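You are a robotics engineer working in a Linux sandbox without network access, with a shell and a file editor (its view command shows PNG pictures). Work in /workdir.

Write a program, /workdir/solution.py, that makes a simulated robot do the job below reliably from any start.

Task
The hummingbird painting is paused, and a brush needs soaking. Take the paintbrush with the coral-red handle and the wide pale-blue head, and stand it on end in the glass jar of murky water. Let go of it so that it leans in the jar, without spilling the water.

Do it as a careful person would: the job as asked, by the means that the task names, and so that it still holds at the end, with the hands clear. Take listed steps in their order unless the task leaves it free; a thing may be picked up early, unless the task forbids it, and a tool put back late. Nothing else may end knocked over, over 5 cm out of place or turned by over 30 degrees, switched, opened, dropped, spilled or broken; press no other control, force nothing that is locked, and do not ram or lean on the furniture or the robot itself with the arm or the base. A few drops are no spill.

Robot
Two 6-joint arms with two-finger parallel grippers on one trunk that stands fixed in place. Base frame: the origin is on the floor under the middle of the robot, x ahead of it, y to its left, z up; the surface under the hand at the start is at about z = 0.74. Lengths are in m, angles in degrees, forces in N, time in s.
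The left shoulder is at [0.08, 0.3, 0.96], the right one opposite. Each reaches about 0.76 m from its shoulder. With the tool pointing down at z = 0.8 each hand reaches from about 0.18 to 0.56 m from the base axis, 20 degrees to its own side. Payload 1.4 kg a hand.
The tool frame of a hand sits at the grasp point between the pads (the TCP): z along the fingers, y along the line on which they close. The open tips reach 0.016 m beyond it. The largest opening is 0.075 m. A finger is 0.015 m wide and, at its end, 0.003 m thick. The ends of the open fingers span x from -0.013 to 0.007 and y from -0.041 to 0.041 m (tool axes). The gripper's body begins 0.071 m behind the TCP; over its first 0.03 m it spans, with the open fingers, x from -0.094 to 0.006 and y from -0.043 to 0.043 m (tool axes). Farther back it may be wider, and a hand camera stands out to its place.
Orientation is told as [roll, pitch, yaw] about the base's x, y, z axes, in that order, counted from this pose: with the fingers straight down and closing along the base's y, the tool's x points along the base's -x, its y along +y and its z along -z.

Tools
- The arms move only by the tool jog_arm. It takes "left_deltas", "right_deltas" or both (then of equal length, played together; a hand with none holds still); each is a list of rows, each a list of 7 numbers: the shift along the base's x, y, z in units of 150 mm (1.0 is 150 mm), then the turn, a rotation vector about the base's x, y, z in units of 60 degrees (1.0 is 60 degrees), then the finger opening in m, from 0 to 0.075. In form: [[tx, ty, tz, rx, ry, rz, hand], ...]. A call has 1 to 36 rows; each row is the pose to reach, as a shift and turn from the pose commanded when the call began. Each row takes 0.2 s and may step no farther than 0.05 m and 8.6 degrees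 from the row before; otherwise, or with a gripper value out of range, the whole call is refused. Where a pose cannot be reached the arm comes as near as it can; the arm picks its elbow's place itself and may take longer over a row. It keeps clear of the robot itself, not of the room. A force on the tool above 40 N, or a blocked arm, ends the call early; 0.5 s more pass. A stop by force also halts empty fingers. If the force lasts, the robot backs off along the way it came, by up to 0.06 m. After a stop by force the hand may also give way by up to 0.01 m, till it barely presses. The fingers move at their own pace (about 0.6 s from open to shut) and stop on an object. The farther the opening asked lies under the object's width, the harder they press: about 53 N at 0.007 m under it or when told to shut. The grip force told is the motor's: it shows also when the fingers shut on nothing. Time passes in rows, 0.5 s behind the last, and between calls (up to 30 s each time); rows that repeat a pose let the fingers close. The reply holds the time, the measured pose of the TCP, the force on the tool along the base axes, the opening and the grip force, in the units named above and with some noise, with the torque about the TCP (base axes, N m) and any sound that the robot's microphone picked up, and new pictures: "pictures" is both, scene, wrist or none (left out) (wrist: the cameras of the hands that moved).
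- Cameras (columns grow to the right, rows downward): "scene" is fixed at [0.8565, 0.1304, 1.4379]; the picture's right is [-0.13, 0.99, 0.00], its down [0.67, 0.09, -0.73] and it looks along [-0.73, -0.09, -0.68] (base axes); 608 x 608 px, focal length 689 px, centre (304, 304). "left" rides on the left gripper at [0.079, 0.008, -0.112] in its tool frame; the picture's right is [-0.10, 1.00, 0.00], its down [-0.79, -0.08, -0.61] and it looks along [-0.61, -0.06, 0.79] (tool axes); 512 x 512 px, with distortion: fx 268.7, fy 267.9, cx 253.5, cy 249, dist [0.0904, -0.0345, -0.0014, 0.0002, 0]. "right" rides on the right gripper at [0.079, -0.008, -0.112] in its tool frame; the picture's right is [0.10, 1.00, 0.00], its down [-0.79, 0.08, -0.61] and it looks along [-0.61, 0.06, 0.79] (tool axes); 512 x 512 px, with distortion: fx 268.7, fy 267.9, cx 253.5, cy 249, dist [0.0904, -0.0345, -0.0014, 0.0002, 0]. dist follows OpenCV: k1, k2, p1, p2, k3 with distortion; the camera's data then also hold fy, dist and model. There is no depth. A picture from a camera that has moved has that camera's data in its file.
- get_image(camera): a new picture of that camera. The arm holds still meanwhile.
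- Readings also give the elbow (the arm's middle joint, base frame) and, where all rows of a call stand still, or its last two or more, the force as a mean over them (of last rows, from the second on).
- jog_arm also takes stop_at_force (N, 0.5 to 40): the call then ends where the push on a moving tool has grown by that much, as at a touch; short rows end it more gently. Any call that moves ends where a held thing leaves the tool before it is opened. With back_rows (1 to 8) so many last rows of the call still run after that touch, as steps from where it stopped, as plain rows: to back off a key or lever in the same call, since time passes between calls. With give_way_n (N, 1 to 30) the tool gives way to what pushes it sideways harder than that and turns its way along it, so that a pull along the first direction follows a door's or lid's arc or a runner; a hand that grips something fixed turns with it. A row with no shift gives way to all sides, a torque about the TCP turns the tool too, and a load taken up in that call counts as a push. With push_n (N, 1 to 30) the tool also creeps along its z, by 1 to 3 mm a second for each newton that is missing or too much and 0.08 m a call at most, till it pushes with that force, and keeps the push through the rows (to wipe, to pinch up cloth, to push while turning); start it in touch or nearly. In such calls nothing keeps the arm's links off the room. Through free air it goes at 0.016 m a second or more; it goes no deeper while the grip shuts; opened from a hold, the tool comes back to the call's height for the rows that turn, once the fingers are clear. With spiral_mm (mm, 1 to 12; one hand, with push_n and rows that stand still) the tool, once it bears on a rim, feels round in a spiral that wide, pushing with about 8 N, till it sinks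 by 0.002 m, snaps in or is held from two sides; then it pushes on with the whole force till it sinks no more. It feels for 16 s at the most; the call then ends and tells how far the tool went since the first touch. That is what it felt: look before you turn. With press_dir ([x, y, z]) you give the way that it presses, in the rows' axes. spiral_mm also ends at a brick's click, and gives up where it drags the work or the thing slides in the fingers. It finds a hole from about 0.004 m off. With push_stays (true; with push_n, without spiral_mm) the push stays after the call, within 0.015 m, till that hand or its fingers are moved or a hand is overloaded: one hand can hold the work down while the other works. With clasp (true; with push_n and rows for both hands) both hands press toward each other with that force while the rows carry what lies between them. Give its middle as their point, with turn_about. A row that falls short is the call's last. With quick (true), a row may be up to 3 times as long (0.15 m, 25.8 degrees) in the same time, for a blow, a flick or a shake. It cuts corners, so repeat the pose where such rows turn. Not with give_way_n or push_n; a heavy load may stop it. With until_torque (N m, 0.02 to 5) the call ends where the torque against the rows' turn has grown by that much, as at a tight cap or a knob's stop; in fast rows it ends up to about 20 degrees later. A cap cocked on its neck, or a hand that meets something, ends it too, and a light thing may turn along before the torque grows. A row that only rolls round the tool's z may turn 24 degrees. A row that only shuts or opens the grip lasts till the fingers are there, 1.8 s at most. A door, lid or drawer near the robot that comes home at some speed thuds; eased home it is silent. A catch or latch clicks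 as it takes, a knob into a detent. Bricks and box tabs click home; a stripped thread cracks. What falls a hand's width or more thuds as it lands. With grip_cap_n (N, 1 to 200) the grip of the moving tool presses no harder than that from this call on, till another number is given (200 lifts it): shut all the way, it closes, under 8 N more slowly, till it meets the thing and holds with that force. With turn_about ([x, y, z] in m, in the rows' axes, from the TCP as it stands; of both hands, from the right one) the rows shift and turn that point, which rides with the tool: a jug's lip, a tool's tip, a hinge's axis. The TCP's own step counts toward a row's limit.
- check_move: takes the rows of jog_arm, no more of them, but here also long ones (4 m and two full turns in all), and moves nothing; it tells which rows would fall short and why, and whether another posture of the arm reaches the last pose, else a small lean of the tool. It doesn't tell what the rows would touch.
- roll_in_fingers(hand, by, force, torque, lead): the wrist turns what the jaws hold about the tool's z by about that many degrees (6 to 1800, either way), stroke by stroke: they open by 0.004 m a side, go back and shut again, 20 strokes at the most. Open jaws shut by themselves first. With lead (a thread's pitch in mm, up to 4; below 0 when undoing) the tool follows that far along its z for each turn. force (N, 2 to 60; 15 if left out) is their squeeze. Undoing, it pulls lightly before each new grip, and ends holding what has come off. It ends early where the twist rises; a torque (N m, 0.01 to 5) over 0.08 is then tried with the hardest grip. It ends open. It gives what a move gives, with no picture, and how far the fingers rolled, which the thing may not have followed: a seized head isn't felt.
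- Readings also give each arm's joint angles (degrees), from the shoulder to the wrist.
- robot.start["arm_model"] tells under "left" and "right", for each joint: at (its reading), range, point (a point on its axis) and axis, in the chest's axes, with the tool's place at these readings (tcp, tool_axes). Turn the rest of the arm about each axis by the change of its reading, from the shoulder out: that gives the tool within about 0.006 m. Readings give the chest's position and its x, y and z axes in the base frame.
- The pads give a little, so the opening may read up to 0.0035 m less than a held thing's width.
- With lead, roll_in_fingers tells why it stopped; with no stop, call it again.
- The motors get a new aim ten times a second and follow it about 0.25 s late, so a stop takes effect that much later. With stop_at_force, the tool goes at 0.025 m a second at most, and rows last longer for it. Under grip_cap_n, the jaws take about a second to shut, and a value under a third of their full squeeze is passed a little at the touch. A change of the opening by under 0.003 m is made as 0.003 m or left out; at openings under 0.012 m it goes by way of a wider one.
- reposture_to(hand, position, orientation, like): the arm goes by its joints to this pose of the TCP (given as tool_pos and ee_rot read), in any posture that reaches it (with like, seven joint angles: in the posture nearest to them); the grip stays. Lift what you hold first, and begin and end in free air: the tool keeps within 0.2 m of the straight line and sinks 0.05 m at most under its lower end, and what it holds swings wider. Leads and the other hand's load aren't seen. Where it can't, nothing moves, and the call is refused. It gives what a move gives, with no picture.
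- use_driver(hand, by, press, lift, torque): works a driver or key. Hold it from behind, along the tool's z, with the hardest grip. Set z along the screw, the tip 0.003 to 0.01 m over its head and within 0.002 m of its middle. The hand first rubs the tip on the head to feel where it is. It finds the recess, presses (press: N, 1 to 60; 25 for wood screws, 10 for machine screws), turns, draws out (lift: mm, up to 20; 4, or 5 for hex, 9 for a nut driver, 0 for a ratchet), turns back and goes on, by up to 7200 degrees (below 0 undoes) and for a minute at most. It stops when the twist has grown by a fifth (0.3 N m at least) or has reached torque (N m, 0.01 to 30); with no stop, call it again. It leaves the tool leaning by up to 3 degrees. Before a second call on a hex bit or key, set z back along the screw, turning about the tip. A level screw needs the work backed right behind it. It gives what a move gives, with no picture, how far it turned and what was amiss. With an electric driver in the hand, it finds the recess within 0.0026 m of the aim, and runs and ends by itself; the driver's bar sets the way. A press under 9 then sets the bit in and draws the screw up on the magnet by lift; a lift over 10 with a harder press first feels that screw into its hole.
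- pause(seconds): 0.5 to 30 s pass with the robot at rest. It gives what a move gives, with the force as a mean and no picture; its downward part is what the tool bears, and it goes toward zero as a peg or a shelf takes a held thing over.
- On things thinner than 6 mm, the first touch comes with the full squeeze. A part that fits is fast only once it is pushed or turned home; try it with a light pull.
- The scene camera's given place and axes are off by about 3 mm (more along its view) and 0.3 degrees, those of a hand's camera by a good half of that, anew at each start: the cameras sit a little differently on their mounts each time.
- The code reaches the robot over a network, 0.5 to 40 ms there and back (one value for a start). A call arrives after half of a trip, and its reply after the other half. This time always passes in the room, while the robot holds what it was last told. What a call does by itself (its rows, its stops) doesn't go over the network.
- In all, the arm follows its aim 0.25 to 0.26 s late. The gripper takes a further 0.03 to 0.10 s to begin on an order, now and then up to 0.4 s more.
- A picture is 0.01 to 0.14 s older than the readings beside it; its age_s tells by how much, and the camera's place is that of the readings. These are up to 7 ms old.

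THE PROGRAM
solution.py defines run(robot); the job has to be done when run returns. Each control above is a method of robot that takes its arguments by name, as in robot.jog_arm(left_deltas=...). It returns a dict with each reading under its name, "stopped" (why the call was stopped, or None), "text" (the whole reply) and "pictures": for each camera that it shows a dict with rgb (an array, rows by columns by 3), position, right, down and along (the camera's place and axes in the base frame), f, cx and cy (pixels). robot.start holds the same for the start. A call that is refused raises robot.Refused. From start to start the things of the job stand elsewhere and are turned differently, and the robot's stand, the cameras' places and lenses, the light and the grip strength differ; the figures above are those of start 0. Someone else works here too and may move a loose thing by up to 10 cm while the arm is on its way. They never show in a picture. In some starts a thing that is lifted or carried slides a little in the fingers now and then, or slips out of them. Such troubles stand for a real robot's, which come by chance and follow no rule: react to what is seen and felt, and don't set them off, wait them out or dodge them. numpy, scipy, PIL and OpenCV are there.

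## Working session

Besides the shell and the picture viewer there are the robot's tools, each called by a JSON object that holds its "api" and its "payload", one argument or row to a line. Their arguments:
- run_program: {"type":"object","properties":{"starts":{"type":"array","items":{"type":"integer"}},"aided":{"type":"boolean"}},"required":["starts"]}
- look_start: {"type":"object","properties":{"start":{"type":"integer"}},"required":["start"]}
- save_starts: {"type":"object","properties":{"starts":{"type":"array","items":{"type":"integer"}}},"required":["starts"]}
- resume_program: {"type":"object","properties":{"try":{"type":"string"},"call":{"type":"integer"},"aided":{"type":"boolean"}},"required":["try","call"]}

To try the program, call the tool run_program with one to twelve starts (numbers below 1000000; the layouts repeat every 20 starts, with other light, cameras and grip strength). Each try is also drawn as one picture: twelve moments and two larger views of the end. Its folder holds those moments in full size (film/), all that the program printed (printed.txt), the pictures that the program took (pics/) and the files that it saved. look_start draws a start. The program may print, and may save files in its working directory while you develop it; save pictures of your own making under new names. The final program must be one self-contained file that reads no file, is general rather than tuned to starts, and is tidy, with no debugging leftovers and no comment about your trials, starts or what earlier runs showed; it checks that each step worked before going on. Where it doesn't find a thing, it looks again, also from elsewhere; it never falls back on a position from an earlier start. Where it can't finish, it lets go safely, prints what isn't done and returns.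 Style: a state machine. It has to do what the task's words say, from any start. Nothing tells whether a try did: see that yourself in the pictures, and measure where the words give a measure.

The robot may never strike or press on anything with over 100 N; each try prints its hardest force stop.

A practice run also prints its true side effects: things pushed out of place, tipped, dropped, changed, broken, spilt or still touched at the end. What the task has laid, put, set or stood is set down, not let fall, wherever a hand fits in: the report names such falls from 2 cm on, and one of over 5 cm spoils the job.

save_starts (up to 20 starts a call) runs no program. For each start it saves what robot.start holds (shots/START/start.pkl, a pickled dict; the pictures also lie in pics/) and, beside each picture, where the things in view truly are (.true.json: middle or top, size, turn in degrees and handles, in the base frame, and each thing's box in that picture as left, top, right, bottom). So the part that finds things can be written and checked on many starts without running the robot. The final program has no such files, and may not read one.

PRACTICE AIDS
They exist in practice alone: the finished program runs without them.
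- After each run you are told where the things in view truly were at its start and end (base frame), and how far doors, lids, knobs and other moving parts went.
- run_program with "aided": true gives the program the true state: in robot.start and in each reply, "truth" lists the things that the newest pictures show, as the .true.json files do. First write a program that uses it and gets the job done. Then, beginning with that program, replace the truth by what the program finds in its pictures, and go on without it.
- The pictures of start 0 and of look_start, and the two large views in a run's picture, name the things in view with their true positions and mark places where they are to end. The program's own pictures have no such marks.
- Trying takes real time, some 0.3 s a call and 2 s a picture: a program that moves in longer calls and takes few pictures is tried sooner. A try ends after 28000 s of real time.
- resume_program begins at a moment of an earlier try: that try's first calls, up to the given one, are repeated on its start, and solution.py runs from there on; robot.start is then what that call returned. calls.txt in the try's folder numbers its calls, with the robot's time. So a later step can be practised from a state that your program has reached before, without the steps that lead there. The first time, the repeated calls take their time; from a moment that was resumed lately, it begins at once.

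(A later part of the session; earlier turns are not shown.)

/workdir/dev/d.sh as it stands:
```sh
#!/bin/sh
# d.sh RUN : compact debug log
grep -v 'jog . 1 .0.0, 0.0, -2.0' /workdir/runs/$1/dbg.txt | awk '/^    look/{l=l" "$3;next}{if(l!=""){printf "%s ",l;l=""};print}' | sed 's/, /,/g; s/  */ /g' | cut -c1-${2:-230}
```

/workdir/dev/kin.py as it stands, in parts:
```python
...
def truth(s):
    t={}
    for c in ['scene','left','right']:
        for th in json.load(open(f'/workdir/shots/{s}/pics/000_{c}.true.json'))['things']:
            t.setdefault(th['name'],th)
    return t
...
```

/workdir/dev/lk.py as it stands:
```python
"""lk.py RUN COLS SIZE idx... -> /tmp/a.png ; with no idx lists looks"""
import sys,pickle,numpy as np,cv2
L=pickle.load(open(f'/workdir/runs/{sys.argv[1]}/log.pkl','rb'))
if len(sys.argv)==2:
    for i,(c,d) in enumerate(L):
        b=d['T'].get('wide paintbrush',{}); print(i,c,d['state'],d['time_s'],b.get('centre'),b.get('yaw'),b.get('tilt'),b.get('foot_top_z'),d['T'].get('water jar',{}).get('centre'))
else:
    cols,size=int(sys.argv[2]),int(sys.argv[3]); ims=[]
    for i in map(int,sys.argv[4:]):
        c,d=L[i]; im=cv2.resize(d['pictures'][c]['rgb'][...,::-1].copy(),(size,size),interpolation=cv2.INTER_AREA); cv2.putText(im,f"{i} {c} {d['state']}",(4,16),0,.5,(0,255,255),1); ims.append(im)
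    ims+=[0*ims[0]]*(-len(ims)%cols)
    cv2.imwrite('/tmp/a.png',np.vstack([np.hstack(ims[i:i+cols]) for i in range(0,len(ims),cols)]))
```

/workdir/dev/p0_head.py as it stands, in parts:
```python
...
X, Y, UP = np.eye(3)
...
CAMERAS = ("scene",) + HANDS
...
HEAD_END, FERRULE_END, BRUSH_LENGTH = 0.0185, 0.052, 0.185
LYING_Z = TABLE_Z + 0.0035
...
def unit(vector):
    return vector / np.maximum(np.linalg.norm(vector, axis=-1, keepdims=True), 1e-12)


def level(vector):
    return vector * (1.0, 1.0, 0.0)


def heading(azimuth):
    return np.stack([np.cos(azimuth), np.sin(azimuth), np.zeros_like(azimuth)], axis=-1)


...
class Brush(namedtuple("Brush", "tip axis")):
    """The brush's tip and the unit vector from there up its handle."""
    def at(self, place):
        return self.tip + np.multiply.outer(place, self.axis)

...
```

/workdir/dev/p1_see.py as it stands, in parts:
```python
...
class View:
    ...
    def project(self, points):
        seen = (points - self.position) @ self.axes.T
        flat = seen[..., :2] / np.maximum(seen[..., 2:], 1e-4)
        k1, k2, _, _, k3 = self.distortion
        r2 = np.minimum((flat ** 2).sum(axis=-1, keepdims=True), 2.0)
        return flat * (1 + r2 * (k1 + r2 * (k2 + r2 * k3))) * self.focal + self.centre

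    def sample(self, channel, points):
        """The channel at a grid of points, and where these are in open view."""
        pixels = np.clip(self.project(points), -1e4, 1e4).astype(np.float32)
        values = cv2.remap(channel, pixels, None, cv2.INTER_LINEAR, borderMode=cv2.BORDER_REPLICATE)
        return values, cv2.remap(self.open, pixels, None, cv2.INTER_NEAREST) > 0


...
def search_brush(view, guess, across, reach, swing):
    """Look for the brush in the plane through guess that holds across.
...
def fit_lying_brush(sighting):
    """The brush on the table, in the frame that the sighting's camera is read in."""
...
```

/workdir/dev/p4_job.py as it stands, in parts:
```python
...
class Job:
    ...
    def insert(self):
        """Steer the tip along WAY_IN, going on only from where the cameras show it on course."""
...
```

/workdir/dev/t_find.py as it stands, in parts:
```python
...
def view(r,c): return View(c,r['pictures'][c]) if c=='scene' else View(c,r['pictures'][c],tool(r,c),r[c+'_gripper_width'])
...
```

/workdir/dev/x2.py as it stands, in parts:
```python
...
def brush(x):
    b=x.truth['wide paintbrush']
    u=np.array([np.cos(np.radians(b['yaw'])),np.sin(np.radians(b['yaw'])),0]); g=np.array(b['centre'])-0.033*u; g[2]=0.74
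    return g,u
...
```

```bash
cd /workdir && sh dev/d.sh 007_start1 260
```

```text
== survey None None 
 #0 #1 #2 lying s:1.24/14hf [498.2,-58.1,743.5] in tool None ERR [-0.0,6.6,-0.5]
 lying r:1.32/18hft [520.1,-86.9,743.8] in tool [-240.4,359.8,262.1] ERR [21.9,-22.1,-0.2]
 plan room 5 ('right',0.116,10,-1) [0.39,-0.03,0.74] jar [516.4,130.3,834.0] true [0.516 0.122 0.834]
== approach ('right',0.116,10,-1) [0.39,-0.03,0.74] 
 jog l 22 [18.3,176.8,1.9] t 8.6 [317.1,330.9,1027.3] [-11.7,-14.3,-24.7] F [1.8,0.1,0.9] w 0.0749 
 jog l 13 [-15.6,89.0,1.5] t 11.8 [299.6,420.4,1029.8] [-0.2,-29.2,-41.7] F [3.5,1.9,1.3] w 0.0749 
 jog r 22 [222.9,261.1,-117.0] t 16.9 [497.3,-182.8,910.0] [-0.2,-7.4,52.3] F [-8.8,-2.8,-2.2] w 0.0324 
 jog r 7 [-3.1,117.7,-52.0] t 18.8 [495.7,-64.6,854.5] [-0.3,-9.9,67.7] F [3.5,2.1,0.4] w 0.0324 
 #3 lying r:1.50/18hft [497.5,-53.4,746.4] in tool [11.7,3.1,96.4] ERR [-0.7,11.3,2.4]
 jog r 1 [-0.7,5.7,3.0] t 19.7 [498.2,-58.6,862.7] [-0.4,-10.6,66.2] F [-7.5,-5.1,-0.3] w 0.0324 
 #4 lying r:1.52/18hft [496.9,-52.7,747.4] in tool [20.4,4.3,102.2] ERR [-1.3,12.1,3.4]
 jog r 2 [-3.8,0.4,-54.2] t 20.6 [494.6,-58.2,809.1] [0.1,-10.0,65.4] F [-9.7,-6.4,0.7] w 0.0324 
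 #5 lying r:1.48/18hft [494.8,-55.2,746.5] in tool [12.1,0.9,50.2] ERR [-3.4,9.6,2.5]
 jog r 2 [-2.3,-2.5,-31.5] t 21.6 [491.7,-59.3,779.2] [0.1,-10.1,65.3] F [0.6,-0.4,1.0] w 0.0324 
== straddle ('right',0.116,10,-1) [0.39,-0.03,0.74] 
 #6 lying r:1.46/18hft [493.9,-57.0,747.8] in tool [6.6,-1.1,19.4] ERR [-4.3,7.8,3.8]
 jog r 1 [0.0,0.0,3.0] t 30.2 [493.3,-58.7,760.4] [0.0,-10.3,65.3] F [-2.6,-1.9,0.6] w 0.0324 
 #7 lying r:1.46/18hft [493.6,-57.9,747.9] in tool [5.4,0.0,0.5] ERR [-4.5,6.9,3.9]
== pick_up ('right',0.116,10,-1) [0.39,-0.03,0.74] 
 jog r 1 [0.0,0.0,0.0] t 31.2 [493.1,-59.7,758.4] [0.0,-10.2,65.3] F [-3.3,-1.6,0.9] w 0.0046 
 jog r 5 [0.0,0.0,60.0] t 32.7 [486.6,-63.4,801.7] [1.3,-8.4,65.1] F [0.1,0.4,-2.3] w 0.0046 
== lay_down ('right',0.116,10,-1) [0.39,-0.03,0.74] 
 jog r 22 [-104.3,14.6,17.7] t 34.9 [472.6,-53.9,858.7] [1.2,-8.9,61.7] F [-1.5,-0.9,-0.5] w 0.0 stopped in row 7 (right hand): the held thing left the tool; the commanded pose is now the measured one ['stopped in row 7 (right hand): the held thing left the to
!! TROUBLE a move was stopped: stopped in row 7 (right hand): the held thing left the tool; the commanded pose is now the measured one
== recover ('right',0.116,10,-1) [0.39,-0.03,0.74] 
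 jog r 1 [0.0,0.0,0.0] t 36.2 [472.7,-54.3,858.8] [1.2,-8.9,61.7] F [-1.8,-0.8,-0.2] w 0.0319 
== back_off ('right',0.116,10,-1) [0.39,-0.03,0.74] 
 jog r 2 [0.0,0.0,21.2] t 37.1 [471.9,-54.5,880.0] [1.2,-8.9,61.7] F [-11.3,-6.4,-2.5] w 0.0319 
== survey ('right',0.116,10,-1) [0.39,-0.03,0.74] 
 #8 #9 #10 lying s:1.45/18hft [478.2,-96.0,743.5] in tool None ERR [0.1,5.5,-0.5]
 lying r:1.40/15hf [476.3,-88.7,743.8] in tool [52.8,-22.8,117.8] ERR [-1.8,12.7,-0.2]
 jog r 22 [-105.8,-71.5,165.6] t 46.1 [367.5,-125.0,1044.9] [-0.8,-22.7,13.1] F [5.6,3.9,3.6] w 0.0749 
 jog r 2 [-6.1,-4.0,4.4] t 47.0 [360.8,-127.9,1048.3] [0.0,-23.3,10.4] F [3.4,2.8,2.5] w 0.0749 
 jog l 22 [62.2,-159.5,10.4] t 52.0 [356.9,261.5,1039.4] [-0.8,-17.3,-22.6] F [-5.3,1.0,-4.0] w 0.0749 
 jog l 13 [-1.3,-130.7,10.2] t 55.1 [356.2,132.8,1050.5] [-0.1,-23.5,-10.3] F [-2.4,2.8,-3.2] w 0.0749 
 #11 #12 #13 lying s:1.46/18hft [478.0,-96.3,743.5] in tool None ERR [-0.1,5.2,-0.5]
 lying l:1.43/17hft [473.6,-110.9,743.7] in tool [-19.6,-218.2,333.1] ERR [-4.5,-9.4,-0.3]
 lying r:1.45/17hft [490.9,-85.9,745.4] in tool [-0.9,17.9,319.8] ERR [12.8,15.5,1.4]
 plan room 12 ('right',0.116,0,-1) [0.39,-0.03,0.74] jar [521.4,114.4,834.0] true [0.516 0.122 0.834]
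== approach ('right',0.116,0,-1) [0.39,-0.03,0.74] 
 jog l 22 [-17.0,207.5,-16.3] t 63.4 [344.8,338.2,1033.0] [-3.1,-20.2,-30.6] F [0.3,-2.1,0.2] w 0.0749 
 jog l 13 [-39.2,79.7,-4.2] t 66.6 [305.5,419.3,1029.5] [0.4,-30.2,-41.5] F [2.9,1.5,2.3] w 0.0749 
 jog r 22 [109.9,27.2,-170.5] t 71.7 [469.2,-100.5,883.9] [-2.6,-1.9,66.8] F [-0.9,-0.5,0.7] w 0.0319 
 jog r 3 [6.5,0.9,-22.2] t 72.8 [475.3,-98.9,862.1] [-0.6,-1.0,72.3] F [-6.3,-2.9,-0.9] w 0.0319 
 #14 lying r:1.57/18hft [477.8,-94.3,743.9] in tool [0.9,0.2,106.2] ERR [-0.3,7.2,-0.1]
 jog r 1 [1.2,0.8,-6.2] t 73.6 [477.4,-97.6,856.8] [-0.1,-0.2,70.5] F [-9.9,-4.2,-1.1] w 0.0319 
 #15 lying r:1.55/18hft [478.3,-94.5,743.9] in tool [1.2,0.4,100.9] ERR [0.2,7.0,-0.1]
 jog r 2 [-0.5,-0.7,-50.9] t 74.5 [479.4,-98.0,808.7] [-0.2,-0.3,70.0] F [-3.5,-1.6,1.3] w 0.0319 
 #16 lying r:1.54/18hft [476.4,-95.9,744.8] in tool [3.4,3.8,51.9] ERR [-1.7,5.6,0.8]
 jog r 2 [-4.4,-1.6,-31.9] t 75.5 [477.2,-99.2,775.8] [0.0,-0.1,70.0] F [-0.4,0.0,0.9] w 0.0319 
== straddle ('right',0.116,0,-1) [0.39,-0.03,0.74] 
 #17 lying r:1.52/18hft [475.3,-96.4,744.9] in tool [2.1,2.8,18.9] ERR [-2.9,5.1,0.9]
 jog r 1 [0.0,0.0,3.0] t 84.9 [475.7,-99.9,756.2] [0.1,0.1,69.8] F [-2.5,-0.8,2.0] w 0.0319 
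 #18 lying r:1.39/18hft [474.3,-98.9,750.8] in tool [3.5,1.7,-6.6] ERR [-3.8,2.6,6.8]
== pick_up ('right',0.116,0,-1) [0.39,-0.03,0.74] 
 jog r 1 [0.0,0.0,0.0] t 85.8 [476.3,-99.7,756.2] [0.0,-0.1,69.7] F [0.5,0.7,1.5] w 0.0046 
 jog r 5 [0.0,0.0,60.0] t 87.4 [469.7,-103.1,798.5] [1.3,1.4,69.7] F [-4.0,-3.3,-1.2] w 0.0046 
== lay_down ('right',0.116,0,-1) [0.39,-0.03,0.74] 
 jog r 18 [-99.1,53.7,17.0] t 91.5 [375.4,-48.6,829.6] [-0.6,-1.5,44.8] F [-2.2,-3.0,1.2] w 0.0046 
 jog r 6 [-4.8,-0.8,-54.1] t 93.2 [372.9,-49.2,776.2] [-0.3,0.1,44.9] F [-1.0,-2.3,3.3] w 0.0046 
 jog r 1 [0.0,0.0,3.0] t 102.5 [372.7,-48.7,756.1] [-0.3,0.3,44.9] F [-1.1,-0.8,3.1] w 0.0046 
 jog r 1 [0.0,0.0,0.0] t 103.4 [375.4,-50.8,756.4] [-0.8,0.2,44.9] F [-0.5,-1.0,1.8] w 0.0317 
== back_off ('right',0.116,0,-1) [0.39,-0.03,0.74] 
 jog r 9 [0.0,0.0,123.6] t 105.7 [369.8,-53.5,865.5] [-0.5,2.1,45.0] F [-0.5,-0.8,-2.6] w 0.0317 
== survey ('right',0.116,0,-1) [0.39,-0.03,0.74] 
 #19 #20 #21 lying s:1.12/17ft [376.4,-54.6,743.5] in tool None ERR [-3.9,0.8,-0.5]
 lying r:1.57/18hft [376.2,-44.7,745.3] in tool [-11.1,2.8,107.7] ERR [-4.1,10.8,1.3]
 jog r 16 [-9.8,-76.5,184.5] t 112.9 [361.5,-123.4,1056.1] [0.4,-25.0,10.5] F [2.9,1.7,1.2] w 0.0749 
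 jog l 22 [58.2,-160.2,10.5] t 117.8 [359.2,256.7,1040.8] [-1.2,-18.1,-22.8] F [-6.4,1.7,-5.6] w 0.0749 
 jog l 13 [-2.8,-128.5,10.4] t 120.9 [356.2,131.1,1050.1] [-0.5,-23.8,-10.4] F [-2.7,3.2,-2.9] w 0.0749 
 #22 #23 #24 lying s:1.46/18hft [380.3,-50.2,743.5] in tool None ERR [0.1,5.2,-0.5]
 lying l:1.53/18hft [376.0,-60.0,745.8] in tool [77.5,-181.7,289.8] ERR [-4.3,-4.5,1.8]
 lying r:1.34/14hf [396.7,-33.6,743.7] in tool [89.6,79.9,293.4] ERR [16.4,21.9,-0.3]
 plan room 20 ('left',0.116,0,1) None jar [522.1,113.8,834.0] true [0.516 0.122 0.834]
== approach ('left',0.116,0,1) None 
 jog r 22 [-16.9,-210.9,-19.6] t 129.1 [345.7,-338.0,1038.1] [2.5,-19.6,30.0] F [3.6,0.5,1.4] w 0.0749 
 jog r 14 [-44.4,-85.5,-6.5] t 132.4 [299.3,-424.5,1031.2] [0.0,-29.8,41.5] F [1.7,-1.2,1.1] w 0.0749 
 jog l 22 [19.4,-175.8,-173.5] t 137.6 [378.5,-43.9,879.7] [-1.6,-1.6,42.5] F [-4.0,4.8,-1.0] w 0.0322 
 jog l 3 [-2.5,-12.6,-21.6] t 138.7 [376.1,-57.5,858.5] [0.2,-0.6,47.5] F [-2.3,1.2,-0.6] w 0.0322 
 #25 lying l:1.09/17ft [373.4,-64.9,746.8] in tool [12.4,-3.4,99.6] ERR [-6.9,-9.4,2.8]
 jog l 1 [-5.5,-10.3,0.3] t 139.5 [371.9,-67.2,858.0] [0.0,0.1,46.3] F [-1.6,3.0,0.3] w 0.0322 
 #26 lying l:1.11/18hft [379.6,-58.9,734.8] in tool [-7.6,0.2,111.2] ERR [-0.6,-3.4,-9.2]
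 jog l 3 [4.9,5.5,-61.2] t 140.8 [376.7,-67.7,801.9] [-0.5,0.1,45.3] F [2.4,-3.8,2.0] w 0.0322 
 #27 lying l:1.11/18hft [382.3,-56.7,731.6] in tool [-7.9,4.4,58.2] ERR [2.0,-1.2,-12.4]
 jog l 2 [2.8,8.2,-38.3] t 141.7 [380.0,-59.1,764.2] [-0.1,0.1,45.5] F [-5.7,5.7,2.4] w 0.0322 
== straddle ('left',0.116,0,1) None 
 #28 lying l:1.08/17ft [376.7,-61.1,741.8] in tool [7.7,1.0,10.4] ERR [-3.5,-5.6,-2.2]
 jog l 1 [-6.1,-4.9,9.6] t 142.5 [373.1,-57.7,764.5] [1.5,0.1,46.0] F [-1.2,1.7,-1.0] w 0.0322 
 #29 lying l:1.11/17ft [374.8,-63.1,746.5] in tool [6.7,-5.4,5.9] ERR [-5.5,-7.6,2.5]
 jog l 1 [-1.1,-8.2,14.0] t 143.4 [370.3,-66.0,772.7] [0.3,0.0,45.4] F [8.0,-6.0,-3.0] w 0.0322 
 #30 lying l:1.12/18hft [381.6,-58.8,735.2] in tool [-9.0,-3.2,25.5] ERR [1.3,-3.4,-8.8]
 jog l 1 [8.5,4.3,-5.5] t 144.2 [375.7,-65.0,774.1] [-0.2,0.0,45.7] F [-4.5,3.5,-0.3] w 0.0322 
 #31 lying l:1.11/18hft [382.3,-57.0,731.9] in tool [-6.3,1.0,30.2] ERR [2.0,-1.6,-12.1]
 jog l 1 [3.8,5.1,-10.2] t 144.9 [385.2,-64.1,772.5] [-1.7,0.0,46.4] F [-2.9,2.5,1.7] w 0.0322 
 jog l 1 [0.0,0.0,3.0] t 150.7 [385.4,-63.7,760.8] [-1.6,0.0,46.4] F [-0.9,0.6,2.0] w 0.0322 
 #32 lying l:1.14/17ft [377.0,-60.5,742.7] in tool [7.5,8.8,5.9] ERR [-3.3,-5.0,-1.3]
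== pick_up ('left',0.116,0,1) None 
 jog l 1 [0.0,0.0,0.0] t 151.6 [382.2,-60.8,760.2] [-0.6,0.1,46.4] F [-2.9,3.4,2.1] w 0.0048 
 jog l 5 [0.0,0.0,60.0] t 153.2 [379.7,-58.5,802.9] [0.6,0.1,46.3] F [-4.5,4.1,-1.8] w 0.0048 
== carry ('left',0.116,0,1) None 
 jog l 22 [111.4,59.1,114.4] t 158.1 [494.9,-1.4,921.3] [-26.4,-26.2,15.7] F [5.5,-4.2,0.2] w 0.0048 
 jog l 19 [65.8,99.2,76.9] t 162.4 [561.4,98.3,1014.7] [-1.8,-69.1,-21.3] F [0.5,-0.2,3.7] w 0.0048 
== take_watch ('left',0.116,0,1) None 
 jog r 22 [161.2,244.0,7.9] t 167.6 [456.8,-178.4,1040.5] [-2.9,-38.4,55.2] F [2.4,-0.6,0.6] w 0.0749 
 jog r 8 [-5.2,130.1,5.8] t 169.7 [450.0,-50.0,1046.6] [0.1,-44.1,58.3] F [-5.9,-2.1,-3.2] w 0.0749 
== insert ('left',0.116,0,1) None 
 #33 #34 #35 fit B ['l:0.87/7','r:0.93/15ft'] J ['r:0.88/48','s:0.71/42'] tip-jar [2.6,-20.8,60.6] lean 24 st 0 place 129 tilt -2 ERR tip [-96.4,22.2,-48.9] mid [-19.8,-4.1,-48.7] ax 48 jar [-0.2,6.8]
 jog l 3 [-2.2,20.9,-14.3] t 171.1 [560.2,119.3,990.3] [-1.3,-69.6,-21.7] F [4.5,-2.5,1.4] w 0.0048 
 jog l 1 [-1.1,0.2,9.2] t 171.8 [558.8,118.7,992.0] [-1.9,-70.1,-21.5] F [3.7,-0.7,-2.3] w 0.0048 
 jog l 1 [0.3,0.8,7.5] t 172.5 [558.7,119.7,999.4] [-1.8,-71.0,-21.3] F [2.2,-1.1,-1.3] w 0.0048 
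 #36 #37 #38 fit B ['l:0.81/8f','r:1.04/16ft'] J ['r:0.88/48','s:0.70/40'] tip-jar [7.7,1.3,47.3] lean 22 st 0 place 126 tilt -2 ERR tip [-85.5,21.5,-45.9] mid [-15.4,-2.9,-45.7] ax 44 jar [0.1,7.5]
 jog l 4 [-2.8,-2.4,-32.6] t 174.2 [555.2,118.5,979.9] [-2.5,-71.7,-20.5] F [0.0,1.5,2.6] w 0.0048 
 jog l 2 [0.7,-1.2,-13.1] t 175.1 [555.6,117.2,966.6] [-2.7,-70.7,-20.5] F [-1.7,1.2,-0.5] w 0.0048 
 #39 #40 #41 fit B ['l:0.88/8f','r:0.90/17hft'] J ['r:0.89/48','s:0.71/41'] tip-jar [-1.0,-3.2,15.9] lean 23 st 1 place 124 tilt -4 ERR tip [-93.8,17.7,-46.0] mid [-18.2,-4.8,-46.2] ax 46 jar [-0.1,7.1]
 jog l 4 [-3.5,1.9,-34.8] t 176.9 [552.6,118.2,933.3] [-1.2,-71.8,-22.0] F [2.3,-1.2,2.1] w 0.0048 
 #42 #43 #44 fit B ['l:0.85/8','r:0.89/14ft'] J ['r:0.89/48','s:0.71/41'] tip-jar [-9.2,-12.7,-20.6] lean 22 st 2 place 130 tilt -3 ERR tip [-97.3,7.5,-48.8] mid [-25.0,-12.0,-48.8] ax 44 jar [-0.0,7.2]
 jog l 1 [6.6,7.0,1.1] t 177.8 [554.8,125.2,927.1] [7.2,-71.0,-31.0] F [-3.5,1.0,1.3] w 0.0048 
 jog l 1 [4.4,-0.0,7.3] t 178.6 [559.3,125.4,932.2] [7.2,-71.0,-30.8] F [-6.3,1.5,-0.2] w 0.0048 
 #45 #46 #47 fit B ['l:0.88/7f','r:0.86/13f'] J ['r:0.89/48','s:0.71/41'] tip-jar [-8.2,1.5,-36.3] lean 22 st 2 place 123 tilt -3 ERR tip [-99.6,22.1,-63.6] mid [-30.7,-8.3,-63.7] ax 44 jar [0.2,7.3]
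 jog l 2 [7.3,1.0,16.4] t 179.7 [567.4,126.9,943.1] [6.0,-70.9,-29.4] F [-0.5,0.2,-4.7] w 0.0048 
 jog l 1 [-0.8,-0.5,5.5] t 180.4 [568.0,127.0,946.7] [5.2,-71.1,-29.0] F [1.3,-1.1,-3.2] w 0.0048 
 #48 #49 #50 fit B [] J ['r:0.89/48','s:0.71/41'] tip-jar [23.0,15.8,-1.2] lean 22 st 2 place 123 tilt -3 ERR tip [-77.7,33.9,-41.4] mid [-10.4,-0.1,-41.6] ax 44 jar [-0.2,7.1]
 jog l 3 [-21.6,-8.9,-18.6] t 181.8 [548.0,118.6,932.5] [-4.7,-71.7,-18.5] F [6.9,-0.7,-1.7] w 0.0048 
 jog l 1 [-1.6,-0.5,-4.4] t 182.5 [547.0,117.7,931.8] [-4.2,-71.8,-18.8] F [3.6,-1.0,-0.1] w 0.0048 
 jog l 1 [-0.6,0.4,-3.7] t 183.2 [546.3,118.0,930.6] [-4.8,-71.8,-18.2] F [-0.6,0.4,-1.0] w 0.0048 
 #51 #52 #53 fit B ['l:0.88/7','r:0.89/13ft'] J ['r:0.89/48','s:0.71/41'] tip-jar [-12.7,-11.2,-20.6] lean 22 st 2 place 127 tilt -4 ERR tip [-95.4,7.2,-45.9] mid [-22.3,-10.6,-46.0] ax 44 jar [-0.0,7.2]
 jog l 2 [9.9,6.1,1.2] t 184.3 [554.1,122.3,934.1] [2.3,-72.3,-25.7] F [-8.1,0.9,1.5] w 0.0048 
 jog l 1 [2.1,1.8,-2.3] t 185.0 [556.4,125.0,931.2] [3.2,-71.6,-26.8] F [-6.9,1.7,1.0] w 0.0048 
 #54 #55 #56 fit B ['r:0.88/14f'] J ['r:0.89/48','s:0.71/41'] tip-jar [1.9,10.9,-38.1] lean 21 st 2 place 142 tilt -3 ERR tip [-88.2,29.9,-64.3] mid [-21.2,1.4,-63.5] ax 43 jar [-0.1,7.1]
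 jog l 2 [1.1,-8.8,17.1] t 186.2 [556.9,118.6,934.1] [0.2,-68.8,-23.7] F [-0.5,1.6,-5.2] w 0.0048 
 jog l 2 [0.6,-2.4,14.2] t 187.1 [558.7,116.2,950.0] [-1.1,-70.5,-22.3] F [0.5,0.4,-1.8] w 0.0048 
 #57 #58 #59 fit B ['l:0.81/8f','r:0.86/14t'] J ['r:0.89/48','s:0.71/41'] tip-jar [6.6,2.6,-0.3] lean 23 st 2 place 123 tilt -3 ERR tip [-88.8,25.8,-45.1] mid [-15.9,-1.8,-45.1] ax 46 jar [-0.1,7.0]
 jog l 3 [-8.4,0.7,-19.1] t 188.4 [552.7,115.0,944.4] [-3.9,-72.8,-19.2] F [4.2,-0.8,1.5] w 0.0048 
 jog l 2 [-2.4,1.9,-13.5] t 189.3 [550.6,116.6,934.1] [-4.0,-71.8,-19.0] F [-0.5,-0.4,2.6] w 0.0048 
 jog l 1 [-0.3,0.3,-3.2] t 190.0 [549.9,116.5,929.6] [-4.1,-71.3,-18.9] F [0.5,0.0,3.7] w 0.0048 
 #60 #61 #62 fit B ['r:0.93/15ft'] J ['r:0.89/48','s:0.71/41'] tip-jar [-10.7,-13.9,-20.7] lean 23 st 2 place 127 tilt -4 ERR tip [-96.2,7.1,-44.9] mid [-21.2,-8.7,-45.7] ax 45 jar [-0.1,7.2]
 jog l 1 [5.4,5.4,2.1] t 191.0 [552.3,121.5,926.5] [6.9,-70.9,-30.8] F [-2.1,-0.5,2.6] w 0.0048 
 jog l 1 [3.0,0.4,5.2] t 191.7 [554.7,122.3,929.9] [8.5,-71.3,-32.7] F [-0.2,-1.2,0.9] w 0.0048 
 #63 #64 #65 fit B ['l:0.84/9f','r:0.89/14ft'] J ['r:0.89/48','s:0.71/41'] tip-jar [-6.6,-1.8,-26.1] lean 22 st 2 place 124 tilt -4 ERR tip [-93.5,22.9,-50.3] mid [-25.1,-8.4,-50.5] ax 44 jar [0.1,7.3]
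 jog l 3 [0.0,5.8,-21.9] t 193.0 [557.7,127.1,914.5] [8.7,-72.0,-32.6] F [0.2,-0.6,2.6] w 0.0048 
 jog l 1 [-3.0,1.0,-6.5] t 193.7 [554.9,128.6,908.9] [7.8,-71.8,-31.7] F [0.6,0.0,2.9] w 0.0048 
 #66 #67 #68 fit B ['r:0.92/14ft'] J ['r:0.89/48','s:0.71/41'] tip-jar [-0.8,6.1,-42.8] lean 22 st 3 place 127 tilt -4 ERR tip [-86.6,23.6,-46.5] mid [-18.2,-3.9,-47.4] ax 43 jar [-0.1,7.1]
 jog l 5 [-16.5,-1.7,-40.8] t 195.5 [539.9,127.1,867.2] [9.0,-72.3,-33.4] F [1.1,1.1,5.1] w 0.0048 
== release ('left',0.116,0,1) None 
 jog l 1 [0.0,0.0,0.0] t 196.9 [540.1,127.6,866.8] [8.9,-72.3,-33.3] F [0.8,0.0,-0.3] w 0.0317 
 jog l 6 [-61.0,27.1,51.0] t 198.6 [477.8,153.5,913.2] [8.4,-72.2,-32.6] F [3.8,-1.7,-2.6] w 0.0317 
== survey ('left',0.116,0,1) None 
 #69 #70 #71 fit B ['r:0.70/8','s:0.57/10'] J ['r:0.94/47','s:0.66/36'] tip-jar [97.3,51.0,-36.1] lean 74 ERR tip [42.6,69.9,60.1] mid [8.6,-1.6,-1.7] ax 60 jar [-0.5,7.2]
 fit B ['r:1.13/11t','s:0.89/15'] J ['r:0.94/47','s:0.66/36'] tip-jar [151.1,40.6,33.3] lean 111 ERR tip [96.3,59.5,129.4] mid [49.5,17.3,3.9] ax 89 jar [-0.5,7.3]
 stands False
 jog r 19 [-90.8,-80.9,2.5] t 206.7 [366.4,-126.2,1046.3] [-0.1,-23.9,10.1] F [3.0,1.6,2.4] w 0.0749 
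 jog l 22 [-34.4,-41.2,61.1] t 212.0 [439.7,115.3,967.5] [-5.6,-39.3,-13.1] F [-4.7,2.6,-4.1] w 0.0749 
 jog l 13 [-83.1,17.4,76.0] t 215.1 [359.1,131.1,1046.3] [0.0,-23.2,-10.6] F [-1.4,1.0,-2.2] w 0.0749 
 #72 #73 #74 lying l:1.13/17ft [630.1,87.5,743.3] in tool [-128.9,7.0,374.6] ERR [108.0,-30.5,-98.8]
 plan room -221 ('left',0.116,0,1) None jar [521.8,115.1,834.0] true [0.516 0.122 0.834]
 jog r 22 [-20.9,-209.9,-13.1] t 223.4 [346.4,-339.5,1033.8] [2.8,-19.1,30.2] F [4.0,0.0,2.9] w 0.0749 
 jog r 14 [-45.2,-83.9,-3.2] t 226.7 [299.7,-424.6,1031.1] [-0.2,-29.7,41.6] F [3.2,-0.6,0.9] w 0.0749 
 jog l 22 [-18.8,209.8,-14.0] t 231.6 [342.8,341.7,1035.5] [-3.1,-19.8,-30.8] F [3.2,0.1,1.5] w 0.0749 
 jog l 13 [-40.6,79.4,-3.2] t 234.7 [301.0,420.5,1032.3] [0.1,-30.0,-41.5] F [2.5,0.9,0.3] w 0.0749 
 #75 #76 #77 lying s:1.13/13hf [566.1,182.6,743.5] in tool None ERR [44.0,64.6,-98.6]
 plan room -146 ('left',0.116,0,1) None jar [516.4,129.7,834.0] true [0.516 0.122 0.834]
 jog l 22 [56.3,-134.2,-30.4] t 243.1 [356.7,285.7,1003.7] [-0.2,-27.4,-27.4] F [2.7,0.7,1.7] w 0.0749 
 jog l 3 [2.7,-16.3,-1.9] t 244.2 [358.8,270.4,1000.7] [-0.4,-28.3,-25.6] F [1.9,0.2,2.3] w 0.0749 
 jog r 22 [58.1,138.0,-29.2] t 249.1 [355.6,-284.5,1002.7] [0.3,-27.4,26.7] F [3.8,-0.5,2.5] w 0.0749 
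 jog r 3 [2.7,16.7,-1.7] t 250.2 [358.1,-267.7,1001.6] [0.7,-28.0,25.1] F [2.9,-0.4,1.7] w 0.0749 
 #78 #79 #80 plan room -146 ('left',0.116,0,1) None jar [516.4,129.7,834.0] true [0.516 0.122 0.834]
== give_up ('left',0.116,0,1) None 
 jog r 22 [-54.6,-147.1,26.6] t 258.2 [302.7,-415.7,1026.0] [-0.2,-29.5,41.0] F [-1.3,3.2,-2.6] w 0.0749 
 jog r 2 [-3.5,-5.2,1.8] t 259.1 [298.7,-420.1,1027.5] [-0.5,-29.7,41.7] F [-1.0,1.8,-2.1] w 0.0749 
 jog l 22 [-55.0,144.7,27.6] t 264.1 [301.9,414.1,1028.9] [0.0,-29.4,-40.8] F [-1.2,-2.7,-1.4] w 0.0749 
 jog l 2 [-3.5,5.1,1.9] t 265.0 [299.5,419.4,1029.4] [0.5,-29.9,-41.5] F [-1.0,-3.7,-1.4] w 0.0749 
```

View /workdir/runs/007_start1/film.png

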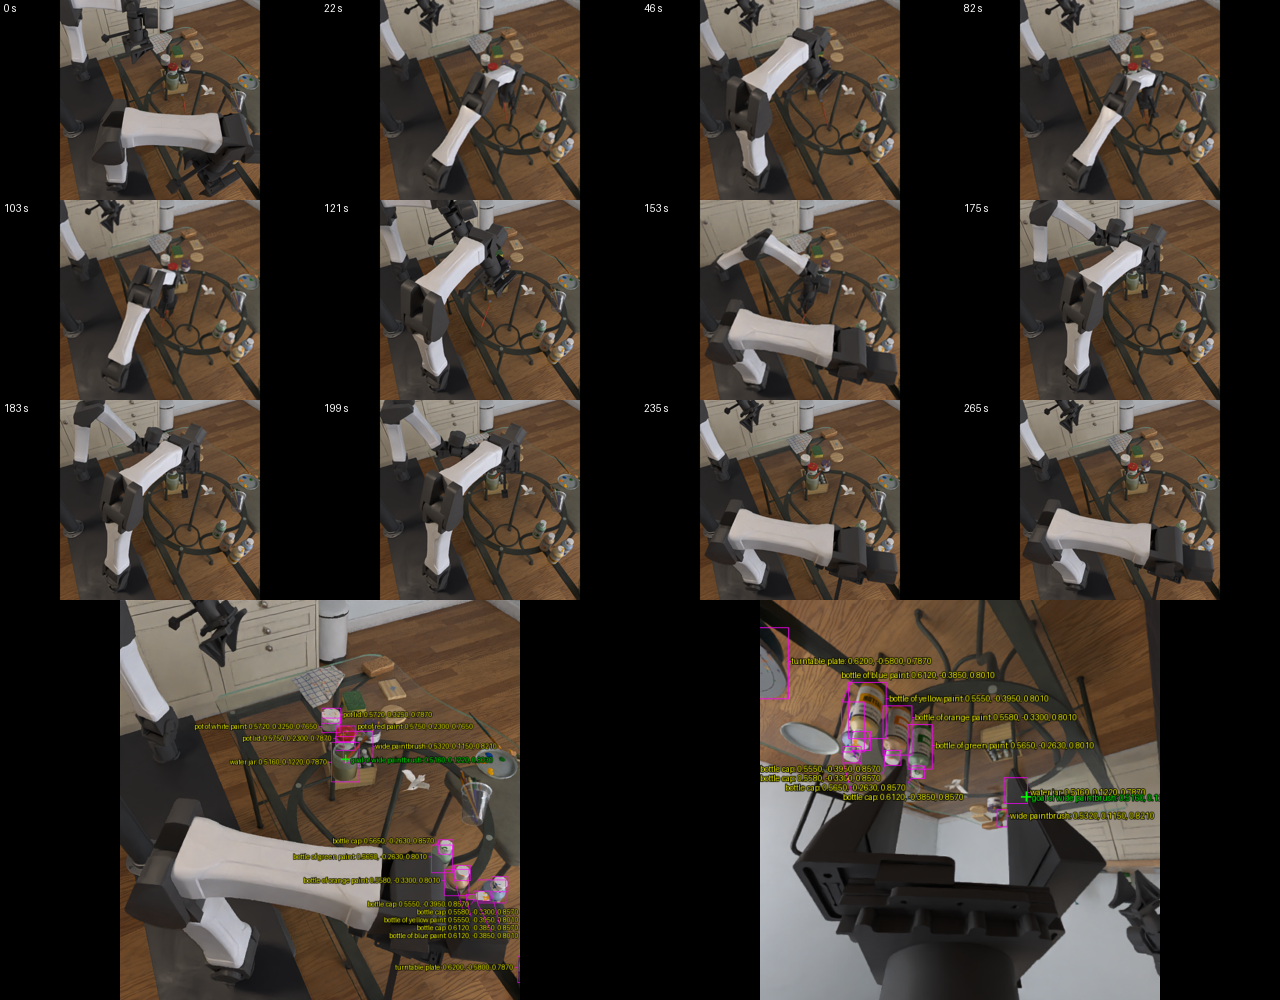

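```bash
cd /workdir && python3 dev/lk.py 007_start1 3 480 26 28 30 44 56 71
```

```text
(no output)
```

View /tmp/a.png

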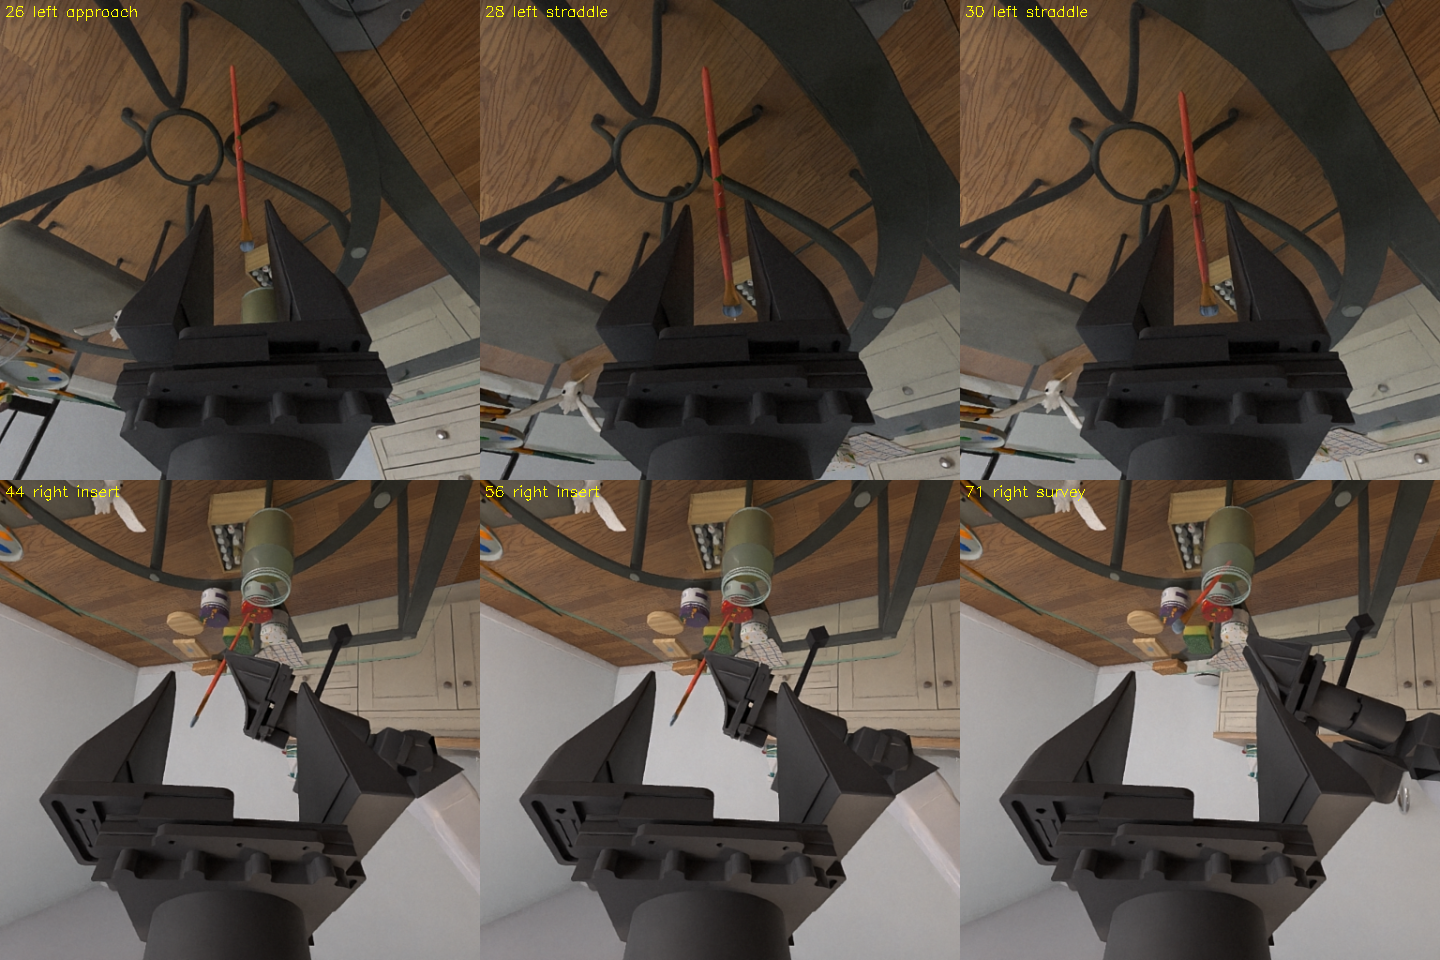

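```bash
cd /workdir/dev && cat t_find.py kin.py | head -90; ls ../runs
```

```text
import sys,pickle,time,json; sys.path.insert(0,'/workdir/dev')
exec(''.join(open(f'/workdir/dev/{n}.py').read() for n in('p0_head','p1_see')))
from kin import truth
def tool(r,h): return Pose(np.array(r[h+'_tool_pos']),Rotation.from_euler('xyz',r[h+'_ee_rot'],degrees=True).as_matrix()@np.diag([-1,1,-1.]))
def view(r,c): return View(c,r['pictures'][c]) if c=='scene' else View(c,r['pictures'][c],tool(r,c),r[c+'_gripper_width'])
if __name__=='__main__':
  for s in range(int(sys.argv[1]),int(sys.argv[2])):
    d=pickle.load(open(f'/workdir/shots/{s}/start.pkl','rb')); t=truth(s); b=t['wide paintbrush']; line=f'{s:2d}'; t0=time.time()
    for c in('scene','left','right'):
        v=view(d,c); S=search_brush(v,Brush(WORK_CENTRE+LYING_Z*UP-FERRULE_END*X,X),Y,WORK_REACH,180); line+=' |'
        if S:
            B=fit_lying_brush(S); e=np.linalg.norm(B.at(0.0925)[:2]-b['centre'][:2])*1000
            line+=f" B{S.score:.2f} {e:3.0f}mm {angle_between(level(-B.axis),heading(np.radians(b['yaw']))):3.0f}d {''.join(k if p in S.marks.places else '-' for k,p in zip('hft',(HEAD_END,FERRULE_END,BRUSH_LENGTH)))}"
        else: line+=' '*21
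        S=search_jar(v,WORK_CENTRE,WORK_REACH)
        line+=f" J{S.score:.2f} {np.linalg.norm(fit_jar(S)[:2]-t['water jar']['centre'][:2])*1000:3.0f}mm" if S else ' '*12
    print(line,'%.1fs'%(time.time()-t0))
import numpy as np, json, pickle
from scipy.spatial.transform import Rotation as Rot
UP=np.array([0,0,1.])
def ik(side,p,R):
    """returns q (deg: az,sh,el,pitch,swing,roll), margin"""
    B=np.array([0.06,0.3*side,0.96])
    W=p-R@np.array([0.044,0,0.1663])
    a1=np.arctan2(W[1]-B[1],W[0]-B[0]); e=np.array([np.cos(a1),np.sin(a1),0]); n=np.cross(UP,e)
    z=R[:,2]; a6=np.arcsin(np.clip(z@n,-1,1)); phi=np.arctan2(z@e,z[2])%(2*np.pi)
    d=np.sin(phi)*e+np.cos(phi)*UP
    y0=n*np.cos(a6)-d*np.sin(a6); x0=np.cross(y0,z)
    a7=np.arctan2(-R[:,1]@x0,R[:,1]@y0)
    P=W-0.074*d-B-0.02*e; r,h=P@e,P[2]; L=np.hypot(r,h); l1,l2=0.264,0.2523
    c=(L*L-l1*l1-l2*l2)/(2*l1*l2)
    if c>1: return None,-(L-l1-l2)*1000
    b=np.arccos(c); a2=np.arctan2(r,h)-np.arctan2(l2*np.sin(b),l1+l2*np.cos(b)); a4=b+np.radians(13.77)
    q=np.degrees([a1,a2,a4,phi-a2-a4,a6,a7])
    m=min(118-q[1],q[1]+88,175-q[2],(l1+l2-L)*1000/2,88-abs(q[3]),88-abs(q[4]),118-abs(q[5]))
    return q,m
def frame(u,zhint,s,alpha):
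    """tool frame in which the brush direction u is (s cos a,0,sin a); zhint picks the roll"""
    w=zhint-(zhint@u)*u; w/=np.linalg.norm(w); a=np.radians(alpha)
    z=np.sin(a)*u+np.cos(a)*w; x=s*(np.cos(a)*u-np.sin(a)*w)
    return np.array([x,np.cross(z,x),z]).T
def truth(s):
    t={}
    for c in ['scene','left','right']:
        for th in json.load(open(f'/workdir/shots/{s}/pics/000_{c}.true.json'))['things']:
            t.setdefault(th['name'],th)
    return t
if __name__=='__main__':
    d=pickle.load(open('/workdir/shots/1/start.pkl','rb'))
    for h,sd in(('left',1),('right',-1)):
        R=Rot.from_euler('xyz',d[h+'_ee_rot'],degrees=True).as_matrix()@np.diag([-1,1,-1.])
        print(ik(sd,np.array(d[h+'_tool_pos']),R),d[h+'_joint angles'])
    for s in range(20):
        t=truth(s); b=t['wide paintbrush']; j=np.array(t['water jar']['centre'])
        u=np.array([np.cos(np.radians(b['yaw'])),np.sin(np.radians(b['yaw'])),0]); g=np.array(b['centre'])-0.033*u+[0,0,0.012]
        line=f"{s:2d} yaw{b['yaw']:5.0f} "
        for sd in(1,-1):
            for sg in(1,-1):
                line+=f"|{'L' if sd>0 else 'R'}{'+' if sg>0 else '-'} "
                for al in(0,25):
                    q,m=ik(sd,g,frame(u,-UP,sg,al))
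                    best=-999
                    for az in np.radians(np.arange(0,360,15)):
                        f=np.array([np.cos(az),np.sin(az),0]); be=np.radians(20); v=-UP*np.cos(be)-f*np.sin(be)
                        R=frame(v,f,sg,al); tip=j*[1,1,0]+[0,0,0.75]-0.018*f
                        mm=min(ik(sd,tip-k*v,R)[1] for k in(0.125,0.24))
                        best=max(best,mm)
                    line+=f"{m:4.0f}/{best:4.0f}{'*' if min(m,best)>3 else ' '}"
        print(line)
002_start0
003_start0
003_start3
005_start0
005_start3
006_start1
006_start2
006_start4
006_start5
006_start6
006_start7
007_start0
007_start1
007_start4
007_start6
```

```bash
cd /workdir/dev && cat > t_head.py <<'E'
import sys,glob; sys.path.insert(0,'/workdir/dev')
from t_find import *
def true_brush(b):
    t=np.radians(b['tilt']); u=heading(np.radians(b['yaw']))*np.cos(t)-UP*np.sin(t)
    return Brush(np.array(b['centre'])+0.0925*u,-u)
def cases(shots=range(40),runs='*'):
    for s in shots:
        d=pickle.load(open(f'/workdir/shots/{s}/start.pkl','rb')); b=truth(s)['wide paintbrush']
        for c in CAMERAS: yield f's{s}{c[0]}',view(d,c),true_brush(b),'survey'
    for r in sorted(glob.glob(f'/workdir/runs/{runs}/log.pkl')):
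        if r.split('/')[-2]<'005': continue
        for i,(c,d) in enumerate(pickle.load(open(r,'rb'))):
            b=d.get('T',{}).get('wide paintbrush')
            if b and b['centre'][2]<0.748 and c+'_tool_pos' in d or b and b['centre'][2]<0.748 and c=='scene':
                yield r.split('/')[-2].replace('start','')+f'#{i}{c[0]}',view(d,c),true_brush(b),d.get('state')
def flip(b): return Brush(b.at(FERRULE_END+BRUSH_LENGTH),-b.axis)
if __name__=='__main__':
    ims=[]
    for n,v,T,st in cases():
        if st!='survey': continue
        T=Brush(level(T.tip)+LYING_Z*UP,unit(level(T.axis)))
        S=search_brush(v,T,np.cross(UP,T.axis),(0.05,0.05),20)
        if not S or S.score<0.7: continue
        B=S.thing; g=B.at(np.arange(-0.015,0.08,0.001))[:,None]+np.arange(-0.016,0.016,0.001)[:,None]*np.cross(UP,B.axis)
        im=cv2.remap(v.rgb,v.project(g).astype(np.float32),None,cv2.INTER_LINEAR)
        im=cv2.resize(im[...,::-1],None,fx=1.5,fy=1.5); cv2.putText(im,'%.2f'%S.score,(0,138),0,.4,(255,255,255),1); ims.append(im)
    print(len(ims)); cols=30; ims+=[0*ims[0]]*(-len(ims)%cols)
    cv2.imwrite('/tmp/a.png',np.vstack([np.hstack(ims[i:i+cols]) for i in range(0,len(ims),cols)]))
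E
time python3 t_head.py
```

```text
201
real	0m9.601s
user	0m8.244s
sys	0m1.058s
```

View /tmp/a.png

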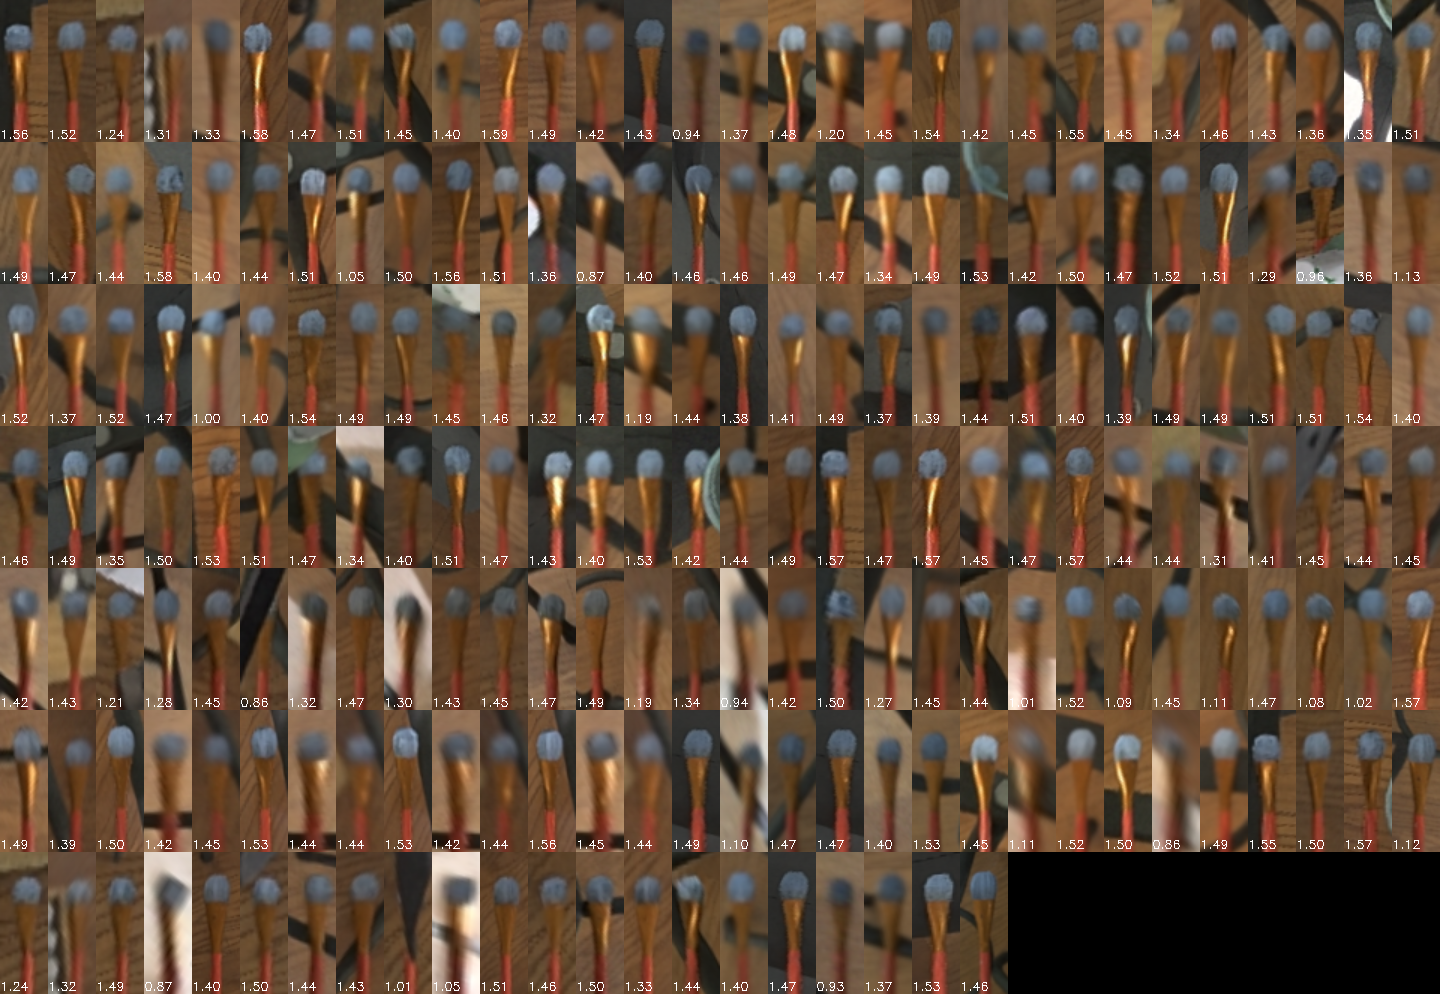

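```bash
cd /workdir/dev && cat > t_head2.py <<'E'
from t_head import *
def head(view,brush,across):
    places=np.r_[np.linspace(0.005,0.014,4),np.linspace(0.023,0.041,4)]
    g=brush.at(places)[:,None]+np.array([-0.014,-0.001,0,0.001,0.014])[:,None]*across
    b,vis=view.sample(view.bluish,g); step=b[:4].mean(0)-b[4:].mean(0)
    return step[1:4].mean(),step[[0,4]].mean(),step[[0,4]].max(),vis[:,2].all(),b[:4,1:4].mean()
rows=[]
for n,v,T,st in cases():
    T=Brush(level(T.tip)+LYING_Z*UP,unit(level(T.axis)))
    for k,G in enumerate((T,flip(T))):
        S=search_brush(v,G,np.cross(UP,G.axis),(0.05,0.05),20)
        if not S or S.score<0.6: continue
        B=fit_lying_brush(S); B=S.thing
        rows.append((n,st,k,S.score,*head(v,B,np.cross(UP,B.axis))))
pickle.dump(rows,open('/tmp/rows.pkl','wb'))
import matplotlib; matplotlib.use('Agg'); import matplotlib.pyplot as plt
f,ax=plt.subplots(1,3,figsize=(15,5.5))
for k,c in((0,'g'),(1,'r')):
    R=np.array([r[3:] for r in rows if r[2]==k],float); vis=R[:,4]>0
    for m,mk in((vis,'.'),(~vis,'x')):
        ax[0].plot(R[m,0],R[m,1],c+mk); ax[1].plot(R[m,1]-R[m,2],R[m,1],c+mk); ax[2].plot(R[m,5],R[m,1],c+mk)
for a,t in zip(ax,('score vs step','step-flanks vs step','head blue vs step')): a.set_title(t); a.grid()
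plt.tight_layout(); plt.savefig('/tmp/a.png',dpi=80)
E
time python3 t_head2.py
```

```text
Traceback (most recent call last):
  File "/workdir/dev/t_head2.py", line 16, in <module>
    import matplotlib; matplotlib.use('Agg'); import matplotlib.pyplot as plt
    ^^^^^^^^^^^^^^^^^
ModuleNotFoundError: No module named 'matplotlib'

real	0m26.546s
user	0m25.543s
sys	0m0.693s
```

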